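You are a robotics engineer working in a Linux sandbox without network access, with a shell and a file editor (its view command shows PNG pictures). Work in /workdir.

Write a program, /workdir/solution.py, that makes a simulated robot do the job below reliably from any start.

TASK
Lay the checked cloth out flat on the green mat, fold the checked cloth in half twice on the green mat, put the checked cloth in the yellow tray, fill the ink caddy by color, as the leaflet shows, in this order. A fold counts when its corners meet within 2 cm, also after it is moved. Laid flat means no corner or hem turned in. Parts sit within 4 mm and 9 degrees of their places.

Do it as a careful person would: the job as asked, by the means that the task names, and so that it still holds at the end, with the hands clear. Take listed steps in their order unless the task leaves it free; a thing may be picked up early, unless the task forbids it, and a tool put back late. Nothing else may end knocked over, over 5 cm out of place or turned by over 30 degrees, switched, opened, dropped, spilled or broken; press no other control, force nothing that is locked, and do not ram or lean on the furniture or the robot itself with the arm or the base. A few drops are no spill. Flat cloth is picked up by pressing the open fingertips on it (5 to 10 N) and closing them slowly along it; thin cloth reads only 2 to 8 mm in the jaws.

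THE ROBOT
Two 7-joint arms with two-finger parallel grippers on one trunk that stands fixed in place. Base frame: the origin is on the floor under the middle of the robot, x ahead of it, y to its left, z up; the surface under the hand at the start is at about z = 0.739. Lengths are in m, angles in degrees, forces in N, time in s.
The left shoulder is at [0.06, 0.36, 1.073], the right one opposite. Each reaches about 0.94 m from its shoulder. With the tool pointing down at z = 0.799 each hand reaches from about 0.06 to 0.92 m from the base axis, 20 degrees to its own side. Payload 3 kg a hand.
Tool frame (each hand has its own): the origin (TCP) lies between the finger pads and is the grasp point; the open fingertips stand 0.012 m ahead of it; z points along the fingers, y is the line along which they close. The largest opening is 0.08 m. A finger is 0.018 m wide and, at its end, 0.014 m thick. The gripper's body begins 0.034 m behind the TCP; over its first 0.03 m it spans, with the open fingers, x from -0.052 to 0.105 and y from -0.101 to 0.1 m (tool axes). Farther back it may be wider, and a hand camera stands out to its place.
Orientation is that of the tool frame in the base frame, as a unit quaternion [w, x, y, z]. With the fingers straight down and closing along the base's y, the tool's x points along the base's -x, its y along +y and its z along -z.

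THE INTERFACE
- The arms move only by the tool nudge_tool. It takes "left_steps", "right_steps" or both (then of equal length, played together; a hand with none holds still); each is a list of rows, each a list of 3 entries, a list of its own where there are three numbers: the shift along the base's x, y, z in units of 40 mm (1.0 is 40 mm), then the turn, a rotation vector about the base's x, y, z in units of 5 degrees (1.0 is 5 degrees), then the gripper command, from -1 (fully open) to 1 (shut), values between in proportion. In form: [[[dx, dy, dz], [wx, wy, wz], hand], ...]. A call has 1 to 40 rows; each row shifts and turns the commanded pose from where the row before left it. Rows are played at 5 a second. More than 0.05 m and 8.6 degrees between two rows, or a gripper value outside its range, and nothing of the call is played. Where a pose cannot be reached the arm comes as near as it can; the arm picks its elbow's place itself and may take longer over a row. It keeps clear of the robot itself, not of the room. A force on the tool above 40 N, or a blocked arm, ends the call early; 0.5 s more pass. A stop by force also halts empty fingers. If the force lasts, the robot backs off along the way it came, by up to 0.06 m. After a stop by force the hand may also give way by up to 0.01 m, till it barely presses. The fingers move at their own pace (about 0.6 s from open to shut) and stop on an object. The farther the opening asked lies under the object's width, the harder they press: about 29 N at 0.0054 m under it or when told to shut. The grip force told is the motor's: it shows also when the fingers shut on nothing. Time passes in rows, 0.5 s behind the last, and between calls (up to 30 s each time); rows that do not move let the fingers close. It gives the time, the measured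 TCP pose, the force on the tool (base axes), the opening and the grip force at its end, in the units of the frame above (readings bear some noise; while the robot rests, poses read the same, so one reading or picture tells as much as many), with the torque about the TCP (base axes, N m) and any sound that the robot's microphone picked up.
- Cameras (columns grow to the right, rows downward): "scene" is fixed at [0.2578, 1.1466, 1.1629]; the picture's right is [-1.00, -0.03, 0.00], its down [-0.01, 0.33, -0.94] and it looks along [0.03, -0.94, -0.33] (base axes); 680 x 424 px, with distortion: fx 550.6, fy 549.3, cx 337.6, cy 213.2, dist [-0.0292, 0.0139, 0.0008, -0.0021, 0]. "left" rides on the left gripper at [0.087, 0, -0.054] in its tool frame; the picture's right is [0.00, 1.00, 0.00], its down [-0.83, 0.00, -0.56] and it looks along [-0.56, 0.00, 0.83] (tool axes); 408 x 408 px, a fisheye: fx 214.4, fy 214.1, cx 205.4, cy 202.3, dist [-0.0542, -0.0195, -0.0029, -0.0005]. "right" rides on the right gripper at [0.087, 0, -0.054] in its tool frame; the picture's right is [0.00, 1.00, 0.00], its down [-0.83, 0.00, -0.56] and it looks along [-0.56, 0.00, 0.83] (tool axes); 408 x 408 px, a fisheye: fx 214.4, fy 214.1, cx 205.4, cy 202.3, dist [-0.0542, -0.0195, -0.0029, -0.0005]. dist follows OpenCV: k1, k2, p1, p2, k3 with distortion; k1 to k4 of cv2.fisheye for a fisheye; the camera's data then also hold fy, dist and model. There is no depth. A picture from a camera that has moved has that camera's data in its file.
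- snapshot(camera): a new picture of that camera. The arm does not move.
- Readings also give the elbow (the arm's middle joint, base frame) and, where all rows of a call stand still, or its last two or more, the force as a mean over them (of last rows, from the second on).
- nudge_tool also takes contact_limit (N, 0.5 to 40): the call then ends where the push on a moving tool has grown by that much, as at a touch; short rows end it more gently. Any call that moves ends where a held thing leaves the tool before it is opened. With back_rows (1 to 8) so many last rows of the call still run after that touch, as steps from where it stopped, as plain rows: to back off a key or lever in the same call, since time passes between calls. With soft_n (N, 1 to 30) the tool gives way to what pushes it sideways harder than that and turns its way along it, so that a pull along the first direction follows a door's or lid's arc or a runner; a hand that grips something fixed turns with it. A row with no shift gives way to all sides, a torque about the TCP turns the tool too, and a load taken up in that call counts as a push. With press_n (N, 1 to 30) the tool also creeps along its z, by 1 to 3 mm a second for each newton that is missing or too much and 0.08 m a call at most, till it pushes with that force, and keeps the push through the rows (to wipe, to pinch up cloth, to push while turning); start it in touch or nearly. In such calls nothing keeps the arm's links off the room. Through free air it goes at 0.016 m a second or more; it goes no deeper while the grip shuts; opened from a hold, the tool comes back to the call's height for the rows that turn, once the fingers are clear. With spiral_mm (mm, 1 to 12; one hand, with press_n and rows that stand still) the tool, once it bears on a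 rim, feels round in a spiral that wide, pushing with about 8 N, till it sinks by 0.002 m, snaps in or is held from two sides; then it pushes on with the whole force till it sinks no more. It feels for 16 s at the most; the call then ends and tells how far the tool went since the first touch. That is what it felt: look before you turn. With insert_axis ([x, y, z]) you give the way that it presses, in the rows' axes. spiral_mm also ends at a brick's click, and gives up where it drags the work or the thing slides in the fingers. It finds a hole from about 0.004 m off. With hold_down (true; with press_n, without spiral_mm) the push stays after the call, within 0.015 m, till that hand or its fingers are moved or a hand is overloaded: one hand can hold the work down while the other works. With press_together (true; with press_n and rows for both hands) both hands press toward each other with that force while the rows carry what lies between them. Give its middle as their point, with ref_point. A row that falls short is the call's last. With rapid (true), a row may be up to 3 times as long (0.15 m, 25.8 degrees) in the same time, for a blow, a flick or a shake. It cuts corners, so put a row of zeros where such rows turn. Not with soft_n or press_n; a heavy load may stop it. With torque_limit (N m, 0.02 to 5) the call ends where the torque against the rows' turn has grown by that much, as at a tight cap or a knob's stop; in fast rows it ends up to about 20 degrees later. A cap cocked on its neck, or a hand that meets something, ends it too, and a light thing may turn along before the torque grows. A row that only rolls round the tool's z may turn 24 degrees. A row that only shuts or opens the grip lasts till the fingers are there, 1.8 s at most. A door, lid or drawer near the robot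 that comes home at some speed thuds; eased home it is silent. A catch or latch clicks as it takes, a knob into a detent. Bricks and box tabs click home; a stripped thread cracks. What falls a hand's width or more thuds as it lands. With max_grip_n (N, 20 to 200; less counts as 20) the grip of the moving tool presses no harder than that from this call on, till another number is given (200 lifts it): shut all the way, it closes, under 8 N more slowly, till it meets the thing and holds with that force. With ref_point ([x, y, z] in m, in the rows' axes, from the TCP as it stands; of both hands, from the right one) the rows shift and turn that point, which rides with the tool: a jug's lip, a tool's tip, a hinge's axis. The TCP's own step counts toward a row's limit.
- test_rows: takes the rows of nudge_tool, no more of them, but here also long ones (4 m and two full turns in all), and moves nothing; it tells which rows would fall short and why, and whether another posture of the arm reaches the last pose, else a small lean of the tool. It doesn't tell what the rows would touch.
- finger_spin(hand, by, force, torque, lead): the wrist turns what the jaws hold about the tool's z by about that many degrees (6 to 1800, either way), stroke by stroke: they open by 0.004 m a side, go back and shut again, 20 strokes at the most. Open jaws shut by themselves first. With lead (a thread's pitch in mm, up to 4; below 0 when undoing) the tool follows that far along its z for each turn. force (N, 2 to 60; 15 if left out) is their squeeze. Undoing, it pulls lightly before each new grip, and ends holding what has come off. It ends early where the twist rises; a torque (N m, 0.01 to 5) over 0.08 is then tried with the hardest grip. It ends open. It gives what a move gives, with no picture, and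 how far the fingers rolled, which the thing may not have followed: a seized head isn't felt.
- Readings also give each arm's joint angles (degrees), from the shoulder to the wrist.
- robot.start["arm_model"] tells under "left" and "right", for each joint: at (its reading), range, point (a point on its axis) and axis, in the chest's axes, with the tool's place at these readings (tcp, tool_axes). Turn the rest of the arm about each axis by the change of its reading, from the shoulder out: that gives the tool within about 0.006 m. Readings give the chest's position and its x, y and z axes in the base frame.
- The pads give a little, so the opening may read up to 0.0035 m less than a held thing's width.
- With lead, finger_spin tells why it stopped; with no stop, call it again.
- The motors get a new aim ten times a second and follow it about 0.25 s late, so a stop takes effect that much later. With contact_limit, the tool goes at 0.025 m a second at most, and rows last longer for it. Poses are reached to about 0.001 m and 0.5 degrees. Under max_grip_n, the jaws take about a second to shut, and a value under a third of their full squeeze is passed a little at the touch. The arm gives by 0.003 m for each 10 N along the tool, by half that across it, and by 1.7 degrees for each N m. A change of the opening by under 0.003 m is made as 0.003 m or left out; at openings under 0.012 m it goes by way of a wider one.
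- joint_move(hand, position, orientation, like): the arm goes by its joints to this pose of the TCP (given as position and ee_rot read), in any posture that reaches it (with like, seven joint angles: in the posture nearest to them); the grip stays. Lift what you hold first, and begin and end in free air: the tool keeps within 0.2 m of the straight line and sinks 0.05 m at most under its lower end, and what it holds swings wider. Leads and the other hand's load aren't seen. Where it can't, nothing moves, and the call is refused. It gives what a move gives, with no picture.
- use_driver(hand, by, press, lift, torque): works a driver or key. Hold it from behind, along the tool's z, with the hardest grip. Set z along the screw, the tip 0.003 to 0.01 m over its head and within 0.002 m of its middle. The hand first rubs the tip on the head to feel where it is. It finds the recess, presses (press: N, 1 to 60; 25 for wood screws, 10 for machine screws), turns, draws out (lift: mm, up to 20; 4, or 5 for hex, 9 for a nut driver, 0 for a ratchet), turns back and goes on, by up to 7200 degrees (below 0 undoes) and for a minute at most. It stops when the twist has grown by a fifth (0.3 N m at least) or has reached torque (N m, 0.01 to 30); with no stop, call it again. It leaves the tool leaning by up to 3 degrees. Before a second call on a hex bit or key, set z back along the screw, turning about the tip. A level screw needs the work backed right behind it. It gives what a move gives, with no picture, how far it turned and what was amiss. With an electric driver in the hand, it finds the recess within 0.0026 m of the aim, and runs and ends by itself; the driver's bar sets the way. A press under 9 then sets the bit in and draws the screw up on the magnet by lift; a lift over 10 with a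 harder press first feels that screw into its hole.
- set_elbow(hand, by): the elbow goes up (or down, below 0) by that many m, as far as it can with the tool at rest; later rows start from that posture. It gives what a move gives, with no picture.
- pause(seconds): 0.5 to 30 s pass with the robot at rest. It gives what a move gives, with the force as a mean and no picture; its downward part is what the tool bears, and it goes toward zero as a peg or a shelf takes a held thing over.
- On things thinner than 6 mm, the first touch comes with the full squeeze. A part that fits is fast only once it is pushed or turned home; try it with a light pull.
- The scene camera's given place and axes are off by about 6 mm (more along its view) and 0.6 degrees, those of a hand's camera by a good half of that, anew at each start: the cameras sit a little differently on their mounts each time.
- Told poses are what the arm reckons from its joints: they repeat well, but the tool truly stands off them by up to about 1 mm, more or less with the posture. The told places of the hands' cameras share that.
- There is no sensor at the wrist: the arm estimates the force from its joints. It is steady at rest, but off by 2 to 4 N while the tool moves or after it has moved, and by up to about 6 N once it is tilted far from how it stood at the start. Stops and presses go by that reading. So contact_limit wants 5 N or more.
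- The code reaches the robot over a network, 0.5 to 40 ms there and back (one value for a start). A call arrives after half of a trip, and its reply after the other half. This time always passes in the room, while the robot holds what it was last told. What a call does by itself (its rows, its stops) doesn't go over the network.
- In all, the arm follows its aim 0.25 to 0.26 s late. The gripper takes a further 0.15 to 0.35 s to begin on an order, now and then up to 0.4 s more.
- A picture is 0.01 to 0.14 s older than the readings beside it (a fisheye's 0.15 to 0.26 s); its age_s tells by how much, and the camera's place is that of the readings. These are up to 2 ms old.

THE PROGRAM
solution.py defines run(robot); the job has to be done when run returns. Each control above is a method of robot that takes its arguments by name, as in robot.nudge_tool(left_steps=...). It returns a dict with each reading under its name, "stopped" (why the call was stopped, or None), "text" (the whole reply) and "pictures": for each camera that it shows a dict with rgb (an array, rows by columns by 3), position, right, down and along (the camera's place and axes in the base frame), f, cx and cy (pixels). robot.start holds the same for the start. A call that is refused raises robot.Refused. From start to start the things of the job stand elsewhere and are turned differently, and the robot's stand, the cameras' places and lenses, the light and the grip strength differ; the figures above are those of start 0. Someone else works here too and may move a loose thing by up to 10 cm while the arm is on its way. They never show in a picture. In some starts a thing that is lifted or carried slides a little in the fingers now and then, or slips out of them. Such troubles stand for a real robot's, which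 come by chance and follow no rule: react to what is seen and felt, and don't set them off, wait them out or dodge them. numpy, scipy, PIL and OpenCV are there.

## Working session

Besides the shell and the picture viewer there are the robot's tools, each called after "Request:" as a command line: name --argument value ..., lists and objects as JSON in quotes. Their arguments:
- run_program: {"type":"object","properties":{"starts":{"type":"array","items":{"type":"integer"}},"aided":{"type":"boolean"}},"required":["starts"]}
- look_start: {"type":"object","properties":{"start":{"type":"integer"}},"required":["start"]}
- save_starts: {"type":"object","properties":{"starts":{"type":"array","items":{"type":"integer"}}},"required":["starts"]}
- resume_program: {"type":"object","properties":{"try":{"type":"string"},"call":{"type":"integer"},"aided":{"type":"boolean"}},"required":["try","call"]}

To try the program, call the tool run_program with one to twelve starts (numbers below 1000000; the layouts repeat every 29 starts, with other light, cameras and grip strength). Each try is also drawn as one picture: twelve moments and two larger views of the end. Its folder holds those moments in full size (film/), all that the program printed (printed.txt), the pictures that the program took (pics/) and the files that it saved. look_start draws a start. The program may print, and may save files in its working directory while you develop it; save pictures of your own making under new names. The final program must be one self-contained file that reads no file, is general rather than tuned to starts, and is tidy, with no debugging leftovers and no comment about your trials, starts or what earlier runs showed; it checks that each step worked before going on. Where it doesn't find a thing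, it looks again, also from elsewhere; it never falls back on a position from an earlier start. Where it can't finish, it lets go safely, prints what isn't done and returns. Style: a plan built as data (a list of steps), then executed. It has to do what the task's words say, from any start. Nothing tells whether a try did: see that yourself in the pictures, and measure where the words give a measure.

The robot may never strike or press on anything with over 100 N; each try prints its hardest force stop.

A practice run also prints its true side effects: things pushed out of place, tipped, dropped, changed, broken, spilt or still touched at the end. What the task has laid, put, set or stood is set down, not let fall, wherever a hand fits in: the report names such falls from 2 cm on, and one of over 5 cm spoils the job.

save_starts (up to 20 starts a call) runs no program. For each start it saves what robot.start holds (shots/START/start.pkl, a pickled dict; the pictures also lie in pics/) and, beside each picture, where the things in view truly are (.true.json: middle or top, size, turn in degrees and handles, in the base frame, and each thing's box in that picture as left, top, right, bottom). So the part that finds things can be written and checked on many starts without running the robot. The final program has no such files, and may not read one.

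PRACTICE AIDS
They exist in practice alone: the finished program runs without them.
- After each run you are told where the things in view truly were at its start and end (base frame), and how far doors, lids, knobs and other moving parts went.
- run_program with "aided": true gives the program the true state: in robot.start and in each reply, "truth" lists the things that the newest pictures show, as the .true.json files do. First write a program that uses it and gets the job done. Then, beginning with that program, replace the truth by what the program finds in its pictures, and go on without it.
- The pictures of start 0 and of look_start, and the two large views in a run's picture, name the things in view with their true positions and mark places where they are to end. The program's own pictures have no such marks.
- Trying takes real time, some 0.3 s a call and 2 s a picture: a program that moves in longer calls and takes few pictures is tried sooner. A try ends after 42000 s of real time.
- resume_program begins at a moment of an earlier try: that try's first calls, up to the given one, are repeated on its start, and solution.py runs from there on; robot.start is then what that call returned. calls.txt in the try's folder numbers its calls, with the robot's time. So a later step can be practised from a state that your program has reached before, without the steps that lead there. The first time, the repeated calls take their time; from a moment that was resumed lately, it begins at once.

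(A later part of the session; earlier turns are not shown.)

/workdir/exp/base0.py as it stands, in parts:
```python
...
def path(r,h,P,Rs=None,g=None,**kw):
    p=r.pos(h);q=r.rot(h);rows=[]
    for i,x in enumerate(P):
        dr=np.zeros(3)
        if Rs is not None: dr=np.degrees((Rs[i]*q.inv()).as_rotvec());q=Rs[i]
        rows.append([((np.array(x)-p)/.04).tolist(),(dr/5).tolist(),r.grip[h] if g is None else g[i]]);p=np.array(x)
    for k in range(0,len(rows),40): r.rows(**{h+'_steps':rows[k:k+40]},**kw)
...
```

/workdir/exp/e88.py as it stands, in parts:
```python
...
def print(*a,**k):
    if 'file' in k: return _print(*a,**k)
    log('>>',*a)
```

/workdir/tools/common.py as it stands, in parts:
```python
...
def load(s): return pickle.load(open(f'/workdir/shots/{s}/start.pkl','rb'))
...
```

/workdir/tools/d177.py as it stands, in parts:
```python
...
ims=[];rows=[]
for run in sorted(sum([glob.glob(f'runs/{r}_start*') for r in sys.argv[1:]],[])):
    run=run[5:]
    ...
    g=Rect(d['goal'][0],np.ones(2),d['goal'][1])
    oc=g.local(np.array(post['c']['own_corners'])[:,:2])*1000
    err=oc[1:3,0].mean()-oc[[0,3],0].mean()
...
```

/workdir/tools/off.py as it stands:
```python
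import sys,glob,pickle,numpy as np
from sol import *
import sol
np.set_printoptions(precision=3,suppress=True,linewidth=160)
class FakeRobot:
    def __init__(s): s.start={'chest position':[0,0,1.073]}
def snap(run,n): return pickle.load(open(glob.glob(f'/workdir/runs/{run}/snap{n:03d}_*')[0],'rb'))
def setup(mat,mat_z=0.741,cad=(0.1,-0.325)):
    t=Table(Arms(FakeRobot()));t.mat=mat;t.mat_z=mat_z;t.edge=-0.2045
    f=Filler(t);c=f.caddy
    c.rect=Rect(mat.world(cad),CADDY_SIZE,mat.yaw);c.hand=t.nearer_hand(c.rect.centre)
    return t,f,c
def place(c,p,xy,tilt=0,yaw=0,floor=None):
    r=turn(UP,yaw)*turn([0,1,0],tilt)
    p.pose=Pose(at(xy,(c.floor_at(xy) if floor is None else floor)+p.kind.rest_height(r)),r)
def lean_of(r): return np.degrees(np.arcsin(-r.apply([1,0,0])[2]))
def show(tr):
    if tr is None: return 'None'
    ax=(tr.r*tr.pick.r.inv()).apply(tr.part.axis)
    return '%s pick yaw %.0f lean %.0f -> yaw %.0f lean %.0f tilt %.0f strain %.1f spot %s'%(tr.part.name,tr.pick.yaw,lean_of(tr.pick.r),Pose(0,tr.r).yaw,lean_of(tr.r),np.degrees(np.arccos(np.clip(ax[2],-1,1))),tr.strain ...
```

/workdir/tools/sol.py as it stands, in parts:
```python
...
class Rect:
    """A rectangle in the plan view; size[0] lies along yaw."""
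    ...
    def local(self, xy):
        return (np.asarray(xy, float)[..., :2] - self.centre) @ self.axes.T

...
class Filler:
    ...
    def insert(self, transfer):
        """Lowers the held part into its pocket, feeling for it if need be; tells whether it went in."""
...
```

```bash
cd /workdir && rm -rf runs/178_start*/pics; cat > tools/a177.py <<'EOF'
import sys; sys.path.insert(0,'tools')
from off import *
E=[]
for run in sorted(sum([glob.glob(f'runs/{r}_start*') for r in sys.argv[1:]],[]),key=lambda r:r[14:]):
    try: D={tag:pickle.load(open(f'{run}/{tag}.pkl','rb')) for tag in ('taken','pre','pre2','post')}
    except FileNotFoundError: print(run,'-');continue
    d=D['taken'];g=Rect(d['goal'][0],np.ones(2),d['goal'][1])
    oc={k:g.local(np.array(D[k]['c']['own_corners'])[:,:2])*1000 for k in D}
    roll={k:np.sort(g.local(np.array(D[k]['c']['corners'])[:,:2])[:,0])[:2].mean()*1000 for k in D}
    b=oc['post'][[0,3],0].mean();e=oc['post'][1:3,0].mean();E.append(e-b)
    x=''
    if 'ext' in d:
        x='bite %.1f edge %.1f top0 %d ext'%(d['bite']*1000,d['edge']*1000,(d['c0']['top_z']-d['mat_z'])*1000)+str([[round(1000*v[k]) for v in d['ext'].values()] for k in (0,1)]).replace(' ','')
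        x+=' true '+str((Rect(*d['strip']).local(np.array(d['c0']['own_corners'])[:,:2])[:,0]*1000).round().astype(int).tolist()).replace(' ','')
    print(run[5:].replace('start',''),d['hand'][0],d['tilt'],'op %.1f'%(d['opening']*1000),'top',*[round((D[k]['c']['top_z']-d['mat_z'])*1000) for k in D],'roll',*[round(roll[k]) for k in list(D)[1:]],'end %.0f bot %.0f err %.0f'%(e,b,e-b),x)
print(np.mean(E).round(1),np.std(E).round(1))
EOF
python3 tools/a177.py 177 179
```

```text
177_400 r -10 op 2.8 top 31 50 50 22 roll -106 -106 -106 end 35 bot 34 err 1 
177_403 l -34 op 2.9 top 34 47 47 25 roll -109 -109 -106 end 36 bot 36 err -0 
177_406 r -34 op 2.8 top 28 38 38 24 roll -115 -115 -113 end 29 bot 30 err -1 
177_407 l -34 op 2.8 top 28 43 43 25 roll -112 -112 -110 end 34 bot 28 err 5 
177_408 l -18 op 2.6 top 36 55 55 30 roll -108 -108 -105 end 43 bot 27 err 17 
179_408 l -18 op 2.6 top 37 55 48 29 roll -107 -108 -109 end 35 bot 30 err 5 bite 36.5 edge 20.4 top0 12 ext[[-149,-147,-148,-150,-153],[152,150,149,148,148]] true [154,-149,-148,150]
177_417 l -34 op 2.6 top 24 40 40 24 roll -113 -113 -113 end 22 bot 35 err -13 
179_417 l -34 op 2.6 top 22 40 30 21 roll -114 -114 -114 end 19 bot 33 err -15 bite 36.5 edge 19.1 top0 7 ext[[-149,-147,-146,-149,-151],[150,149,148,148,147]] true [154,-149,-141,149]
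177_418 l -34 op 2.7 top 29 44 44 21 roll -111 -111 -111 end 26 bot 37 err -12 
177_423 l -34 op 3.1 top 36 48 48 29 roll -108 -108 -109 end 30 bot 33 err -3 
-1.7 9.2
```

Request:
run_program --starts '[418,423,400,403,406,407,411,402,415,401,414,420]' --aided true

```text
start 418: the program ran to its end; ended at 227 s after 138 calls; force stops 0; side effects: none; picture: runs/180_start418/film.png
truly, at the start (base frame, m): checked cloth middle [0.441, 0.434, 0.738], its own corners [[0.344, 0.607, 0.689], [0.335, 0.307, 0.666], [0.561, 0.266, 0.747], [0.599, 0.566, 0.745]], 85% lying open; green mat top [0.54, 0.103, 0.746], turned -93.0 degrees; yellow tray top [0.745, 0.434, 0.748], turned -125.0 degrees; pink ink cube middle [0.365, -0.214, 0.755], turned -97.0 degrees; pink dauber middle [0.48, -0.213, 0.77], turned -18.0 degrees; pink ink refill middle [0.495, -0.146, 0.774], turned 96.0 degrees; yellow ink cube middle [0.341, -0.272, 0.755], turned -107.0 degrees; yellow dauber middle [0.435, -0.129, 0.77], turned -92.0 degrees; yellow ink refill middle [0.409, -0.271, 0.774], turned 94.0 degrees; blue ink cube middle [0.375, -0.139, 0.755], turned 29.0 degrees; blue dauber middle [0.415, -0.317, 0.77], turned 17.0 degrees; blue ink refill middle [0.471, -0.263, 0.774], turned -155.0 degrees; oak ink caddy middle [0.622, -0.226, 0.755], turned -93.0 degrees; ink caddy leaflet middle [0.878, 0.007, 0.877], turned -106.0 degrees; yellow tray middle [0.745, 0.434, 0.758], turned -125.0 degrees
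truly, at the end (base frame, m): checked cloth middle [0.538, 0.052, 0.751], its own corners [[0.609, -0.024, 0.747], [0.609, -0.016, 0.753], [0.614, -0.014, 0.751], [0.602, -0.02, 0.749]], 26% lying open; green mat top [0.54, 0.103, 0.746], turned -93.0 degrees; yellow tray top [0.745, 0.434, 0.748], turned -125.0 degrees; pink ink cube middle [0.365, -0.214, 0.755], turned -97.0 degrees; pink dauber middle [0.48, -0.213, 0.77], turned -18.0 degrees; pink ink refill middle [0.495, -0.146, 0.774], turned 96.0 degrees; yellow ink cube middle [0.341, -0.272, 0.755], turned -107.0 degrees; yellow dauber middle [0.435, -0.129, 0.77], turned -92.0 degrees; yellow ink refill middle [0.409, -0.271, 0.774], turned 94.0 degrees; blue ink cube middle [0.375, -0.139, 0.755], turned 29.0 degrees; blue dauber middle [0.415, -0.317, 0.77], turned 17.0 degrees; blue ink refill middle [0.471, -0.263, 0.774], turned -155.0 degrees; ink caddy leaflet middle [0.878, 0.007, 0.877], turned -106.0 degrees; oak ink caddy middle [0.622, -0.226, 0.755], turned -93.0 degrees; yellow tray middle [0.745, 0.434, 0.758], turned -125.0 degrees

start 423: the program ran to its end; ended at 228 s after 147 calls; force stops 0; side effects: none; picture: runs/180_start423/film.png
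truly, at the start (base frame, m): checked cloth middle [0.431, 0.513, 0.731], its own corners [[0.336, 0.67, 0.669], [0.327, 0.375, 0.664], [0.568, 0.362, 0.741], [0.575, 0.66, 0.738]], 85% lying open; green mat top [0.549, 0.167, 0.739], turned -89.0 degrees; yellow tray top [0.678, 0.545, 0.741], turned -98.0 degrees; pink ink cube middle [0.389, -0.11, 0.748], turned -92.0 degrees; pink dauber middle [0.464, -0.246, 0.763], turned -101.0 degrees; pink ink refill middle [0.484, -0.053, 0.767], turned 138.0 degrees; yellow ink cube middle [0.397, -0.203, 0.748], turned -113.0 degrees; yellow dauber middle [0.534, -0.082, 0.763], turned 20.0 degrees; yellow ink refill middle [0.521, -0.184, 0.767], turned -3.0 degrees; blue ink cube middle [0.463, -0.174, 0.748], turned 164.0 degrees; blue dauber middle [0.446, -0.112, 0.763], turned 83.0 degrees; blue ink refill middle [0.518, -0.238, 0.767], turned 103.0 degrees; oak ink caddy middle [0.65, -0.157, 0.748], turned -89.0 degrees; yellow tray middle [0.678, 0.545, 0.751], turned -98.0 degrees; ink caddy leaflet middle [0.881, -0.029, 0.87], turned -95.0 degrees; folded blue baby t-shirt middle [0.538, 0.761, 0.766]
truly, at the end (base frame, m): checked cloth middle [0.549, 0.082, 0.746], its own corners [[0.624, 0.007, 0.74], [0.622, 0.01, 0.747], [0.624, 0.015, 0.746], [0.622, 0.017, 0.742]], 27% lying open; green mat top [0.549, 0.167, 0.739], turned -89.0 degrees; yellow tray top [0.678, 0.545, 0.741], turned -98.0 degrees; pink ink cube middle [0.389, -0.11, 0.748], turned -92.0 degrees; pink dauber middle [0.464, -0.246, 0.763], turned -101.0 degrees; pink ink refill middle [0.484, -0.053, 0.767], turned 138.0 degrees; yellow ink cube middle [0.397, -0.203, 0.748], turned -113.0 degrees; yellow dauber middle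 [0.534, -0.082, 0.763], turned 20.0 degrees; yellow ink refill middle [0.521, -0.184, 0.767], turned -3.0 degrees; blue ink cube middle [0.463, -0.174, 0.748], turned 164.0 degrees; blue dauber middle [0.446, -0.112, 0.763], turned 83.0 degrees; blue ink refill middle [0.518, -0.238, 0.767], turned 103.0 degrees; oak ink caddy middle [0.65, -0.157, 0.748], turned -89.0 degrees; ink caddy leaflet middle [0.881, -0.029, 0.87], turned -95.0 degrees

start 400: the program ran to its end; ended at 258 s after 164 calls; force stops 0; side effects: none; picture: runs/180_start400/film.png
truly, at the start (base frame, m): checked cloth middle [0.569, 0.365, 0.735], its own corners [[0.473, 0.538, 0.688], [0.459, 0.238, 0.665], [0.692, 0.203, 0.744], [0.729, 0.493, 0.74]], 84% lying open; green mat top [0.659, 0.003, 0.741], turned -94.0 degrees; yellow tray top [0.811, 0.342, 0.743], turned -112.0 degrees; pink ink cube middle [0.482, -0.318, 0.75], turned -151.0 degrees; pink dauber middle [0.555, -0.312, 0.765], turned -165.0 degrees; pink ink refill middle [0.604, -0.219, 0.769], turned -169.0 degrees; yellow ink cube middle [0.606, -0.39, 0.75], turned 59.0 degrees; yellow dauber middle [0.571, -0.264, 0.765], turned -89.0 degrees; yellow ink refill middle [0.615, -0.311, 0.769], turned -88.0 degrees; blue ink cube middle [0.485, -0.254, 0.75], turned -158.0 degrees; blue dauber middle [0.452, -0.39, 0.765], turned 48.0 degrees; blue ink refill middle [0.532, -0.364, 0.769], turned 153.0 degrees; oak ink caddy middle [0.735, -0.327, 0.75], turned -94.0 degrees
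truly, at the end (base frame, m): checked cloth middle [0.65, -0.05, 0.746], its own corners [[0.722, -0.128, 0.742], [0.715, -0.124, 0.749], [0.72, -0.126, 0.747], [0.716, -0.12, 0.744]], 27% lying open; green mat top [0.659, 0.003, 0.741], turned -94.0 degrees; yellow tray top [0.811, 0.342, 0.743], turned -112.0 degrees; pink ink cube middle [0.482, -0.318, 0.75], turned -151.0 degrees; pink dauber middle [0.555, -0.312, 0.765], turned -165.0 degrees; pink ink refill middle [0.604, -0.219, 0.769], turned -169.0 degrees; yellow ink cube middle [0.606, -0.39, 0.75], turned 59.0 degrees; yellow dauber middle [0.571, -0.264, 0.765], turned -89.0 degrees; yellow ink refill middle [0.615, -0.311, 0.769], turned -88.0 degrees; blue ink cube middle [0.485, -0.254, 0.75], turned -158.0 degrees; blue dauber middle [0.452, -0.39, 0.765], turned 48.0 degrees; blue ink refill middle [0.532, -0.364, 0.769], turned 153.0 degrees; ink caddy leaflet middle [0.99, -0.126, 0.872], turned -104.0 degrees; oak ink caddy middle [0.735, -0.327, 0.75], turned -94.0 degrees; folded blue baby t-shirt middle [0.692, 0.597, 0.768]; folded blue baby t-shirt middle [0.686, 0.591, 0.749]

start 403: the program ran to its end; ended at 232 s after 150 calls; force stops 0; side effects: none; picture: runs/180_start403/film.png
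truly, at the start (base frame, m): checked cloth middle [0.393, 0.458, 0.737], its own corners [[0.274, 0.605, 0.68], [0.306, 0.305, 0.676], [0.548, 0.322, 0.747], [0.519, 0.623, 0.745]], 85% lying open; green mat top [0.545, 0.117, 0.746], turned -84.0 degrees; yellow tray top [0.726, 0.465, 0.748], turned -116.0 degrees; pink ink cube middle [0.457, -0.342, 0.754], turned -34.0 degrees; pink dauber middle [0.512, -0.288, 0.77], turned -55.0 degrees; pink ink refill middle [0.548, -0.207, 0.774], turned -167.0 degrees; yellow ink cube middle [0.426, -0.268, 0.754], turned -28.0 degrees; yellow dauber middle [0.499, -0.142, 0.77], turned -63.0 degrees; yellow ink refill middle [0.551, -0.151, 0.774], turned 86.0 degrees; blue ink cube middle [0.422, -0.158, 0.754], turned 155.0 degrees; blue dauber middle [0.508, -0.227, 0.77], turned -87.0 degrees; blue ink refill middle [0.566, -0.264, 0.774], turned 89.0 degrees; oak ink caddy middle [0.677, -0.196, 0.755], turned -84.0 degrees; yellow tray middle [0.726, 0.465, 0.758], turned -116.0 degrees
truly, at the end (base frame, m): checked cloth middle [0.545, 0.092, 0.751], its own corners [[0.628, 0.025, 0.747], [0.622, 0.029, 0.753], [0.626, 0.032, 0.751], [0.623, 0.034, 0.748]], 27% lying open; green mat top [0.545, 0.117, 0.746], turned -84.0 degrees; yellow tray top [0.726, 0.465, 0.748], turned -116.0 degrees; pink ink cube middle [0.457, -0.342, 0.754], turned -34.0 degrees; pink dauber middle [0.512, -0.288, 0.77], turned -55.0 degrees; pink ink refill middle [0.548, -0.207, 0.774], turned -167.0 degrees; yellow ink cube middle [0.426, -0.268, 0.754], turned -28.0 degrees; yellow dauber middle [0.499, -0.142, 0.77], turned -63.0 degrees; yellow ink refill middle [0.551, -0.151, 0.774], turned 86.0 degrees; blue ink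 cube middle [0.422, -0.158, 0.754], turned 155.0 degrees; blue dauber middle [0.508, -0.227, 0.77], turned -87.0 degrees; blue ink refill middle [0.566, -0.264, 0.774], turned 89.0 degrees; ink caddy leaflet middle [0.917, 0.018, 0.876], turned -92.0 degrees; oak ink caddy middle [0.677, -0.196, 0.755], turned -84.0 degrees; yellow tray middle [0.726, 0.465, 0.758], turned -116.0 degrees

start 406: the program ran to its end; ended at 257 s after 153 calls; force stops 0; side effects: none; picture: runs/180_start406/film.png
truly, at the start (base frame, m): checked cloth middle [0.328, 0.424, 0.734], its own corners [[0.221, 0.569, 0.667], [0.217, 0.268, 0.691], [0.48, 0.283, 0.742], [0.459, 0.585, 0.74]], 89% lying open; green mat top [0.433, 0.11, 0.741], turned -91.0 degrees; yellow tray top [0.581, 0.479, 0.743], turned -79.0 degrees; pink ink cube middle [0.265, -0.217, 0.75], turned -97.0 degrees; pink dauber middle [0.362, -0.264, 0.765], turned -29.0 degrees; pink ink refill middle [0.402, -0.15, 0.769], turned -87.0 degrees; yellow ink cube middle [0.3, -0.275, 0.75], turned 171.0 degrees; yellow dauber middle [0.316, -0.115, 0.765], turned -15.0 degrees; yellow ink refill middle [0.414, -0.245, 0.769], turned -78.0 degrees; blue ink cube middle [0.259, -0.155, 0.75], turned 32.0 degrees; blue dauber middle [0.318, -0.182, 0.765], turned -92.0 degrees; blue ink refill middle [0.356, -0.317, 0.769], turned -41.0 degrees; yellow tray middle [0.581, 0.479, 0.753], turned -79.0 degrees; oak ink caddy middle [0.526, -0.216, 0.75], turned -91.0 degrees; ink caddy leaflet middle [0.772, -0.036, 0.872], turned -104.0 degrees; folded blue baby t-shirt middle [0.438, 0.704, 0.768]
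truly, at the end (base frame, m): checked cloth middle [0.431, 0.115, 0.746], its own corners [[0.506, 0.039, 0.742], [0.5, 0.045, 0.749], [0.504, 0.046, 0.747], [0.503, 0.048, 0.744]], 27% lying open; green mat top [0.433, 0.11, 0.741], turned -91.0 degrees; yellow tray top [0.581, 0.479, 0.743], turned -79.0 degrees; pink ink cube middle [0.265, -0.217, 0.75], turned -97.0 degrees; pink dauber middle [0.362, -0.264, 0.765], turned -29.0 degrees; pink ink refill middle [0.402, -0.15, 0.769], turned -87.0 degrees; yellow ink cube middle [0.3, -0.275, 0.75], turned 171.0 degrees; yellow dauber middle [0.316, -0.115, 0.765], turned -15.0 degrees; yellow ink refill middle [0.414, -0.245, 0.769], turned -78.0 degrees; blue ink cube middle [0.259, -0.155, 0.75], turned 32.0 degrees; blue dauber middle [0.318, -0.182, 0.765], turned -92.0 degrees; blue ink refill middle [0.356, -0.317, 0.769], turned -41.0 degrees; oak ink caddy middle [0.526, -0.216, 0.75], turned -91.0 degrees; ink caddy leaflet middle [0.772, -0.036, 0.872], turned -104.0 degrees; yellow tray middle [0.581, 0.479, 0.753], turned -79.0 degrees

start 407: the program ran to its end; ended at 213 s after 138 calls; force stops 0; side effects: none; picture: runs/180_start407/film.png
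truly, at the start (base frame, m): checked cloth middle [0.368, 0.483, 0.728], its own corners [[0.255, 0.632, 0.669], [0.271, 0.331, 0.674], [0.52, 0.344, 0.736], [0.498, 0.645, 0.734]], 88% lying open; green mat top [0.493, 0.154, 0.735], turned -87.0 degrees; yellow tray top [0.636, 0.489, 0.737], turned -98.0 degrees; pink ink cube middle [0.346, -0.169, 0.744], turned 147.0 degrees; pink dauber middle [0.404, -0.158, 0.759], turned 121.0 degrees; pink ink refill middle [0.467, -0.12, 0.763], turned -83.0 degrees; yellow ink cube middle [0.329, -0.251, 0.744], turned -7.0 degrees; yellow dauber middle [0.39, -0.102, 0.759], turned -155.0 degrees; yellow ink refill middle [0.459, -0.168, 0.763], turned -171.0 degrees; blue ink cube middle [0.455, -0.219, 0.744], turned 49.0 degrees; blue dauber middle [0.397, -0.262, 0.759], turned -72.0 degrees; blue ink refill middle [0.464, -0.279, 0.763], turned -136.0 degrees; oak ink caddy middle [0.605, -0.166, 0.744], turned -87.0 degrees; yellow tray middle [0.636, 0.489, 0.747], turned -98.0 degrees; ink caddy leaflet middle [0.83, 0.009, 0.866], turned -85.0 degrees; folded blue baby t-shirt middle [0.462, 0.747, 0.762]
truly, at the end (base frame, m): checked cloth middle [0.502, 0.066, 0.741], its own corners [[0.577, -0.006, 0.736], [0.577, -0.006, 0.742], [0.581, 0.0, 0.742], [0.571, 0.004, 0.738]], 28% lying open; green mat top [0.493, 0.154, 0.735], turned -87.0 degrees; yellow tray top [0.636, 0.489, 0.737], turned -98.0 degrees; pink ink cube middle [0.346, -0.169, 0.744], turned 147.0 degrees; pink dauber middle [0.404, -0.158, 0.759], turned 121.0 degrees; pink ink refill middle [0.467, -0.12, 0.763], turned -83.0 degrees; yellow ink cube middle [0.329, -0.251, 0.744], turned -7.0 degrees; yellow dauber middle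 [0.39, -0.102, 0.759], turned -155.0 degrees; yellow ink refill middle [0.459, -0.168, 0.763], turned -171.0 degrees; blue ink cube middle [0.455, -0.219, 0.744], turned 49.0 degrees; blue dauber middle [0.397, -0.262, 0.759], turned -72.0 degrees; blue ink refill middle [0.464, -0.279, 0.763], turned -136.0 degrees; ink caddy leaflet middle [0.83, 0.009, 0.866], turned -85.0 degrees; oak ink caddy middle [0.605, -0.166, 0.744], turned -87.0 degrees; blue album page middle [0.667, -0.559, 0.738], turned -88.0 degrees; yellow tray middle [0.636, 0.489, 0.747], turned -98.0 degrees

start 411: the program ran to its end; ended at 238 s after 144 calls; force stops 0; side effects: none; picture: runs/180_start411/film.png
truly, at the start (base frame, m): checked cloth middle [0.365, 0.325, 0.732], its own corners [[0.281, 0.491, 0.668], [0.256, 0.192, 0.665], [0.488, 0.16, 0.743], [0.519, 0.461, 0.741]], 83% lying open; green mat top [0.449, -0.013, 0.742], turned -96.0 degrees; yellow tray top [0.659, 0.288, 0.744], turned -105.0 degrees; pink ink cube middle [0.335, -0.282, 0.75], turned 35.0 degrees; pink dauber middle [0.379, -0.371, 0.766], turned 0.0 degrees; pink ink refill middle [0.405, -0.255, 0.77], turned 51.0 degrees; yellow ink cube middle [0.23, -0.397, 0.75], turned 109.0 degrees; yellow dauber middle [0.276, -0.313, 0.766], turned -92.0 degrees; yellow ink refill middle [0.304, -0.402, 0.77], turned 77.0 degrees; blue ink cube middle [0.276, -0.242, 0.75], turned -88.0 degrees; blue dauber middle [0.33, -0.349, 0.766], turned 88.0 degrees; blue ink refill middle [0.223, -0.264, 0.77], turned -114.0 degrees; ink caddy leaflet middle [0.771, -0.235, 0.873], turned -90.0 degrees; oak ink caddy middle [0.512, -0.346, 0.751], turned -96.0 degrees; yellow tray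 middle [0.659, 0.288, 0.754], turned -105.0 degrees
truly, at the end (base frame, m): checked cloth middle [0.451, -0.012, 0.748], its own corners [[0.514, -0.094, 0.743], [0.514, -0.093, 0.749], [0.517, -0.092, 0.749], [0.512, -0.086, 0.745]], 27% lying open; green mat top [0.449, -0.013, 0.742], turned -96.0 degrees; yellow tray top [0.659, 0.288, 0.744], turned -105.0 degrees; pink ink cube middle [0.335, -0.282, 0.75], turned 35.0 degrees; pink dauber middle [0.379, -0.371, 0.766], turned 0.0 degrees; pink ink refill middle [0.405, -0.255, 0.77], turned 51.0 degrees; yellow ink cube middle [0.23, -0.397, 0.75], turned 109.0 degrees; yellow dauber middle [0.276, -0.313, 0.766], turned -92.0 degrees; yellow ink refill middle [0.304, -0.402, 0.77], turned 77.0 degrees; blue ink cube middle [0.276, -0.242, 0.75], turned -88.0 degrees; blue dauber middle [0.33, -0.349, 0.766], turned 88.0 degrees; blue ink refill middle [0.223, -0.264, 0.77], turned -114.0 degrees; folded blue baby t-shirt middle [0.506, 0.579, 0.769]; folded blue baby t-shirt middle [0.499, 0.573, 0.749]; ink caddy leaflet middle [0.771, -0.235, 0.873], turned -90.0 degrees; oak ink caddy middle [0.512, -0.346, 0.751], turned -96.0 degrees

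start 402: the program ran to its end; ended at 237 s after 151 calls; force stops 0; side effects: none; picture: runs/180_start402/film.png
truly, at the start (base frame, m): checked cloth middle [0.455, 0.471, 0.741], its own corners [[0.359, 0.631, 0.682], [0.341, 0.33, 0.685], [0.593, 0.323, 0.746], [0.602, 0.613, 0.754]], 81% lying open; green mat top [0.544, 0.116, 0.745], turned -93.0 degrees; yellow tray top [0.68, 0.477, 0.747], turned -96.0 degrees; pink ink cube middle [0.466, -0.245, 0.754], turned 39.0 degrees; pink dauber middle [0.475, -0.304, 0.769], turned 162.0 degrees; pink ink refill middle [0.508, -0.152, 0.773], turned -44.0 degrees; yellow ink cube middle [0.407, -0.191, 0.754], turned -12.0 degrees; yellow dauber middle [0.457, -0.104, 0.769], turned -129.0 degrees; yellow ink refill middle [0.461, -0.165, 0.773], turned -160.0 degrees; blue ink cube middle [0.38, -0.128, 0.754], turned 27.0 degrees; blue dauber middle [0.381, -0.25, 0.769], turned 158.0 degrees; blue ink refill middle [0.578, -0.114, 0.767], turned -75.0 degrees; oak ink caddy middle [0.621, -0.214, 0.754], turned -93.0 degrees; ink caddy leaflet middle [0.833, -0.09, 0.876], turned -97.0 degrees; yellow tray middle [0.68, 0.477, 0.757], turned -96.0 degrees
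truly, at the end (base frame, m): checked cloth middle [0.536, 0.064, 0.75], its own corners [[0.608, -0.014, 0.746], [0.601, -0.009, 0.752], [0.607, -0.01, 0.75], [0.602, -0.004, 0.748]], 27% lying open; green mat top [0.544, 0.116, 0.745], turned -93.0 degrees; yellow tray top [0.68, 0.477, 0.747], turned -96.0 degrees; pink ink cube middle [0.466, -0.245, 0.754], turned 39.0 degrees; pink dauber middle [0.475, -0.304, 0.769], turned 162.0 degrees; pink ink refill middle [0.508, -0.152, 0.773], turned -44.0 degrees; yellow ink cube middle [0.407, -0.191, 0.754], turned -12.0 degrees; yellow dauber middle [0.457, -0.104, 0.769], turned -129.0 degrees; yellow ink refill middle [0.461, -0.165, 0.773], turned -160.0 degrees; blue ink cube middle [0.38, -0.128, 0.754], turned 27.0 degrees; blue dauber middle [0.381, -0.25, 0.769], turned 158.0 degrees; blue ink refill middle [0.578, -0.114, 0.767], turned -75.0 degrees; ink caddy leaflet middle [0.833, -0.09, 0.876], turned -97.0 degrees; oak ink caddy middle [0.621, -0.214, 0.754], turned -93.0 degrees; yellow tray middle [0.68, 0.477, 0.757], turned -96.0 degrees

start 415: the program ran to its end; ended at 208 s after 136 calls; force stops 0; side effects: none; picture: runs/180_start415/film.png
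truly, at the start (base frame, m): checked cloth middle [0.47, 0.434, 0.748], its own corners [[0.359, 0.582, 0.684], [0.361, 0.284, 0.698], [0.622, 0.301, 0.751], [0.596, 0.592, 0.78]], 84% lying open; green mat top [0.583, 0.126, 0.75], turned -89.0 degrees; yellow tray top [0.675, 0.472, 0.752], turned -92.0 degrees; pink ink cube middle [0.425, -0.186, 0.758], turned -110.0 degrees; pink dauber middle [0.496, -0.255, 0.774], turned -93.0 degrees; pink ink refill middle [0.486, -0.195, 0.778], turned -4.0 degrees; yellow ink cube middle [0.438, -0.265, 0.758], turned 161.0 degrees; yellow dauber middle [0.559, -0.132, 0.774], turned -91.0 degrees; yellow ink refill middle [0.503, -0.094, 0.778], turned 106.0 degrees; blue ink cube middle [0.435, -0.12, 0.758], turned 167.0 degrees; blue dauber middle [0.567, -0.188, 0.774], turned 41.0 degrees; blue ink refill middle [0.551, -0.246, 0.778], turned -86.0 degrees; oak ink caddy middle [0.683, -0.198, 0.759], turned -89.0 degrees; yellow tray middle [0.675, 0.472, 0.762], turned -92.0 degrees; folded blue baby t-shirt middle [0.573, 0.72, 0.776]; folded blue baby t-shirt middle [0.567, 0.714, 0.757]
truly, at the end (base frame, m): checked cloth middle [0.579, 0.102, 0.754], its own corners [[0.655, 0.029, 0.751], [0.647, 0.032, 0.757], [0.651, 0.032, 0.755], [0.651, 0.036, 0.752]], 26% lying open; green mat top [0.583, 0.126, 0.75], turned -89.0 degrees; yellow tray top [0.675, 0.472, 0.752], turned -92.0 degrees; pink ink cube middle [0.425, -0.186, 0.758], turned -110.0 degrees; pink dauber middle [0.496, -0.255, 0.774], turned -93.0 degrees; pink ink refill middle [0.486, -0.195, 0.778], turned -4.0 degrees; yellow ink cube middle [0.438, -0.265, 0.758], turned 161.0 degrees; yellow dauber middle [0.559, -0.132,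 0.774], turned -91.0 degrees; yellow ink refill middle [0.503, -0.094, 0.778], turned 106.0 degrees; blue ink cube middle [0.435, -0.12, 0.758], turned 167.0 degrees; blue dauber middle [0.567, -0.188, 0.774], turned 41.0 degrees; blue ink refill middle [0.551, -0.246, 0.778], turned -86.0 degrees; ink caddy leaflet middle [0.921, 0.01, 0.88], turned -100.0 degrees; oak ink caddy middle [0.683, -0.198, 0.759], turned -89.0 degrees; yellow tray middle [0.675, 0.472, 0.762], turned -92.0 degrees

start 401: the program ran to its end; ended at 230 s after 149 calls; force stops 0; side effects: none; picture: runs/180_start401/film.png
truly, at the start (base frame, m): checked cloth middle [0.474, 0.545, 0.732], its own corners [[0.362, 0.702, 0.679], [0.363, 0.402, 0.676], [0.615, 0.395, 0.736], [0.613, 0.676, 0.775]], 86% lying open; green mat top [0.578, 0.161, 0.737], turned -90.0 degrees; yellow tray top [0.745, 0.515, 0.739], turned -67.0 degrees; pink ink cube middle [0.438, -0.167, 0.745], turned 47.0 degrees; pink dauber middle [0.504, -0.212, 0.761], turned -37.0 degrees; pink ink refill middle [0.557, -0.242, 0.765], turned -138.0 degrees; yellow ink cube middle [0.428, -0.227, 0.745], turned -90.0 degrees; yellow dauber middle [0.471, -0.086, 0.761], turned -54.0 degrees; yellow ink refill middle [0.442, -0.27, 0.765], turned -177.0 degrees; blue ink cube middle [0.412, -0.095, 0.745], turned 92.0 degrees; blue dauber middle [0.528, -0.151, 0.761], turned 28.0 degrees; blue ink refill middle [0.49, -0.262, 0.765], turned 158.0 degrees; ink caddy leaflet middle [0.892, -0.029, 0.868], turned -94.0 degrees; oak ink caddy middle [0.673, -0.164, 0.746], turned -90.0 degrees; yellow tray middle [0.745, 0.515, 0.749], turned -67.0 degrees
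truly, at the end (base frame, m): checked cloth middle [0.576, 0.105, 0.744], its own corners [[0.654, 0.028, 0.738], [0.645, 0.032, 0.745], [0.651, 0.038, 0.744], [0.65, 0.041, 0.74]], 26% lying open; green mat top [0.578, 0.161, 0.737], turned -90.0 degrees; yellow tray top [0.745, 0.515, 0.739], turned -67.0 degrees; pink ink cube middle [0.438, -0.167, 0.745], turned 47.0 degrees; pink dauber middle [0.504, -0.212, 0.761], turned -37.0 degrees; pink ink refill middle [0.557, -0.242, 0.765], turned -138.0 degrees; yellow ink cube middle [0.428, -0.227, 0.745], turned -90.0 degrees; yellow dauber middle [0.471, -0.086, 0.761], turned -54.0 degrees; yellow ink refill middle [0.442, -0.27, 0.765], turned -177.0 degrees; blue ink cube middle [0.412, -0.095, 0.745], turned 92.0 degrees; blue dauber middle [0.528, -0.151, 0.761], turned 28.0 degrees; blue ink refill middle [0.49, -0.262, 0.765], turned 158.0 degrees; ink caddy leaflet middle [0.892, -0.029, 0.868], turned -94.0 degrees; oak ink caddy middle [0.673, -0.164, 0.746], turned -90.0 degrees; yellow tray middle [0.745, 0.515, 0.749], turned -67.0 degrees

start 414: the program ran to its end; ended at 232 s after 141 calls; force stops 0; side effects: none; picture: runs/180_start414/film.png
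truly, at the start (base frame, m): checked cloth middle [0.363, 0.378, 0.737], its own corners [[0.259, 0.538, 0.681], [0.272, 0.236, 0.667], [0.502, 0.226, 0.747], [0.503, 0.529, 0.745]], 84% lying open; green mat top [0.494, 0.043, 0.746], turned -88.0 degrees; yellow tray top [0.642, 0.406, 0.748], turned -98.0 degrees; pink ink cube middle [0.347, -0.26, 0.755], turned -90.0 degrees; pink dauber middle [0.471, -0.352, 0.77], turned -20.0 degrees; pink ink refill middle [0.468, -0.221, 0.774], turned -158.0 degrees; yellow ink cube middle [0.337, -0.377, 0.755], turned -72.0 degrees; yellow dauber middle [0.403, -0.217, 0.77], turned -149.0 degrees; yellow ink refill middle [0.386, -0.36, 0.774], turned -98.0 degrees; blue ink cube middle [0.346, -0.193, 0.755], turned -11.0 degrees; blue dauber middle [0.47, -0.271, 0.77], turned -74.0 degrees; blue ink refill middle [0.56, -0.392, 0.774], turned -82.0 degrees; oak ink caddy middle [0.603, -0.278, 0.755], turned -88.0 degrees; yellow tray middle [0.642, 0.406, 0.758], turned -98.0 degrees; ink caddy leaflet middle [0.85, -0.051, 0.877], turned -99.0 degrees
truly, at the end (base frame, m): checked cloth middle [0.489, 0.044, 0.751], its own corners [[0.568, -0.028, 0.747], [0.559, -0.023, 0.754], [0.563, -0.021, 0.751], [0.563, -0.021, 0.749]], 27% lying open; green mat top [0.494, 0.043, 0.746], turned -88.0 degrees; yellow tray top [0.642, 0.406, 0.748], turned -98.0 degrees; pink ink cube middle [0.347, -0.26, 0.755], turned -90.0 degrees; pink dauber middle [0.471, -0.352, 0.77], turned -20.0 degrees; pink ink refill middle [0.468, -0.221, 0.774], turned -158.0 degrees; yellow ink cube middle [0.337, -0.377, 0.755], turned -72.0 degrees; yellow dauber middle [0.403, -0.217, 0.77], turned -149.0 degrees; yellow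 ink refill middle [0.386, -0.36, 0.774], turned -98.0 degrees; blue ink cube middle [0.346, -0.193, 0.755], turned -11.0 degrees; blue dauber middle [0.47, -0.271, 0.77], turned -74.0 degrees; blue ink refill middle [0.56, -0.392, 0.774], turned -82.0 degrees; ink caddy leaflet middle [0.85, -0.051, 0.877], turned -99.0 degrees; oak ink caddy middle [0.603, -0.278, 0.755], turned -88.0 degrees; yellow tray middle [0.642, 0.406, 0.758], turned -98.0 degrees

start 420: the program ran to its end; ended at 220 s after 138 calls; force stops 0; side effects: none; picture: runs/180_start420/film.png
truly, at the start (base frame, m): checked cloth middle [0.408, 0.373, 0.73], its own corners [[0.293, 0.525, 0.675], [0.321, 0.226, 0.662], [0.559, 0.232, 0.739], [0.538, 0.534, 0.737]], 84% lying open; green mat top [0.558, 0.054, 0.738], turned -84.0 degrees; yellow tray top [0.666, 0.4, 0.74], turned -87.0 degrees; pink ink cube middle [0.438, -0.246, 0.747], turned -77.0 degrees; pink dauber middle [0.557, -0.199, 0.762], turned 98.0 degrees; pink ink refill middle [0.55, -0.361, 0.766], turned 157.0 degrees; yellow ink cube middle [0.432, -0.356, 0.747], turned -80.0 degrees; yellow dauber middle [0.572, -0.287, 0.762], turned -89.0 degrees; yellow ink refill middle [0.436, -0.401, 0.766], turned -91.0 degrees; blue ink cube middle [0.42, -0.179, 0.748], turned -148.0 degrees; blue dauber middle [0.51, -0.298, 0.762], turned 132.0 degrees; blue ink refill middle [0.488, -0.225, 0.766], turned -138.0 degrees; yellow tray middle [0.666, 0.4, 0.75], turned -87.0 degrees; oak ink caddy middle [0.69, -0.258, 0.747], turned -84.0 degrees; folded blue baby t-shirt middle [0.489, 0.644, 0.765]; folded blue baby t-shirt middle [0.484, 0.638, 0.746]
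truly, at the end (base frame, m): checked cloth middle [0.561, 0.058, 0.744], its own corners [[0.644, -0.007, 0.739], [0.639, -0.006, 0.746], [0.641, -0.003, 0.745], [0.64, -0.001, 0.741]], 27% lying open; green mat top [0.558, 0.054, 0.738], turned -84.0 degrees; yellow tray top [0.666, 0.4, 0.74], turned -87.0 degrees; pink ink cube middle [0.438, -0.246, 0.747], turned -77.0 degrees; pink dauber middle [0.557, -0.199, 0.762], turned 98.0 degrees; pink ink refill middle [0.55, -0.361, 0.766], turned 157.0 degrees; yellow ink cube middle [0.432, -0.356, 0.747], turned -80.0 degrees; yellow dauber middle [0.572, -0.287, 0.762], turned -89.0 degrees; yellow ink refill middle [0.436, -0.401, 0.766], turned -91.0 degrees; blue ink cube middle [0.42, -0.179, 0.748], turned -148.0 degrees; blue dauber middle [0.51, -0.298, 0.762], turned 132.0 degrees; blue ink refill middle [0.488, -0.225, 0.766], turned -138.0 degrees; ink caddy leaflet middle [0.919, 0.062, 0.869], turned -83.0 degrees; oak ink caddy middle [0.69, -0.258, 0.747], turned -84.0 degrees; yellow tray middle [0.666, 0.4, 0.75], turned -87.0 degrees
```

```bash
cd /workdir && python3 tools/a177.py 179 180
```

```text
180_400 r -10 op 3.2 top 35 51 41 23 roll -106 -106 -106 end 34 bot 36 err -1 bite 41.5 edge 20.5 top0 8 ext[[-147,-147,-145,-149,-151],[151,150,147,147,146]] true [154,-148,-147,149]
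180_401 l -34 op 2.7 top 33 47 42 30 roll -109 -109 -109 end 29 bot 33 err -4 bite 37.8 edge 18.2 top0 13 ext[[-149,-147,-147,-149,-149],[153,149,147,147,146]] true [157,-146,-148,153]
180_402 l -34 op 2.8 top 36 47 45 22 roll -108 -108 -108 end 32 bot 33 err -1 bite 39.2 edge 21.0 top0 9 ext[[-148,-146,-146,-149,-151],[151,148,148,146,146]] true [154,-149,-145,148]
180_403 l -34 op 2.9 top 32 46 44 24 roll -108 -108 -107 end 33 bot 35 err -1 bite 40.5 edge 20.7 top0 11 ext[[-147,-145,-146,-149,-152],[151,149,147,148,147]] true [154,-149,-147,150]
180_406 r -34 op 2.8 top 29 39 34 24 roll -119 -119 -119 end 22 bot 25 err -2 bite 31.2 edge 21.8 top0 12 ext[[-148,-147,-148,-151,-152],[152,149,149,148,148]] true [153,-150,-148,150]
180_407 l -34 op 2.8 top 34 48 44 25 roll -109 -109 -107 end 36 bot 32 err 5 bite 39.2 edge 19.9 top0 9 ext[[-150,-148,-148,-149,-150],[154,151,148,148,147]] true [156,-147,-148,151]
179_408 l -18 op 2.6 top 37 55 48 29 roll -107 -108 -109 end 35 bot 30 err 5 bite 36.5 edge 20.4 top0 12 ext[[-149,-147,-148,-150,-153],[152,150,149,148,148]] true [154,-149,-148,150]
180_411 r -34 op 2.7 top 32 44 40 26 roll -115 -115 -115 end 28 bot 25 err 3 bite 29.8 edge 19.5 top0 13 ext[[-147,-147,-147,-151,-152],[151,149,147,148,148]] true [155,-148,-147,152]
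180_414 l -34 op 2.7 top 33 47 40 22 roll -111 -112 -112 end 28 bot 33 err -4 bite 37.8 edge 21.2 top0 8 ext[[-149,-147,-146,-149,-151],[152,149,148,148,147]] true [153,-149,-146,148]
180_415 l -26 op 2.8 top 33 48 42 23 roll -109 -109 -109 end 31 bot 35 err -4 bite 39.2 edge 22.2 top0 11 ext[[-147,-146,-147,-150,-151],[150,148,147,147,147]] true [154,-148,-145,150]
179_417 l -34 op 2.6 top 22 40 30 21 roll -114 -114 -114 end 19 bot 33 err -15 bite 36.5 edge 19.1 top0 7 ext[[-149,-147,-146,-149,-151],[150,149,148,148,147]] true [154,-149,-141,149]
180_418 l -34 op 2.7 top 32 49 44 22 roll -112 -113 -106 end 39 bot 33 err 6 bite 37.8 edge 19.3 top0 7 ext[[-147,-147,-145,-147,-150],[151,148,146,147,144]] true [155,-148,-144,148]
180_420 l -34 op 2.7 top 28 44 37 27 roll -110 -110 -110 end 30 bot 32 err -2 bite 37.8 edge 16.9 top0 14 ext[[-149,-147,-148,-151,-153],[153,150,149,148,148]] true [155,-148,-147,151]
180_423 l -34 op 2.7 top 33 46 41 27 roll -110 -111 -112 end 28 bot 28 err 0 bite 37.8 edge 21.1 top0 13 ext[[-147,-147,-148,-151,-155],[153,150,149,147,148]] true [156,-147,-146,153]
-1.2 5.0
```

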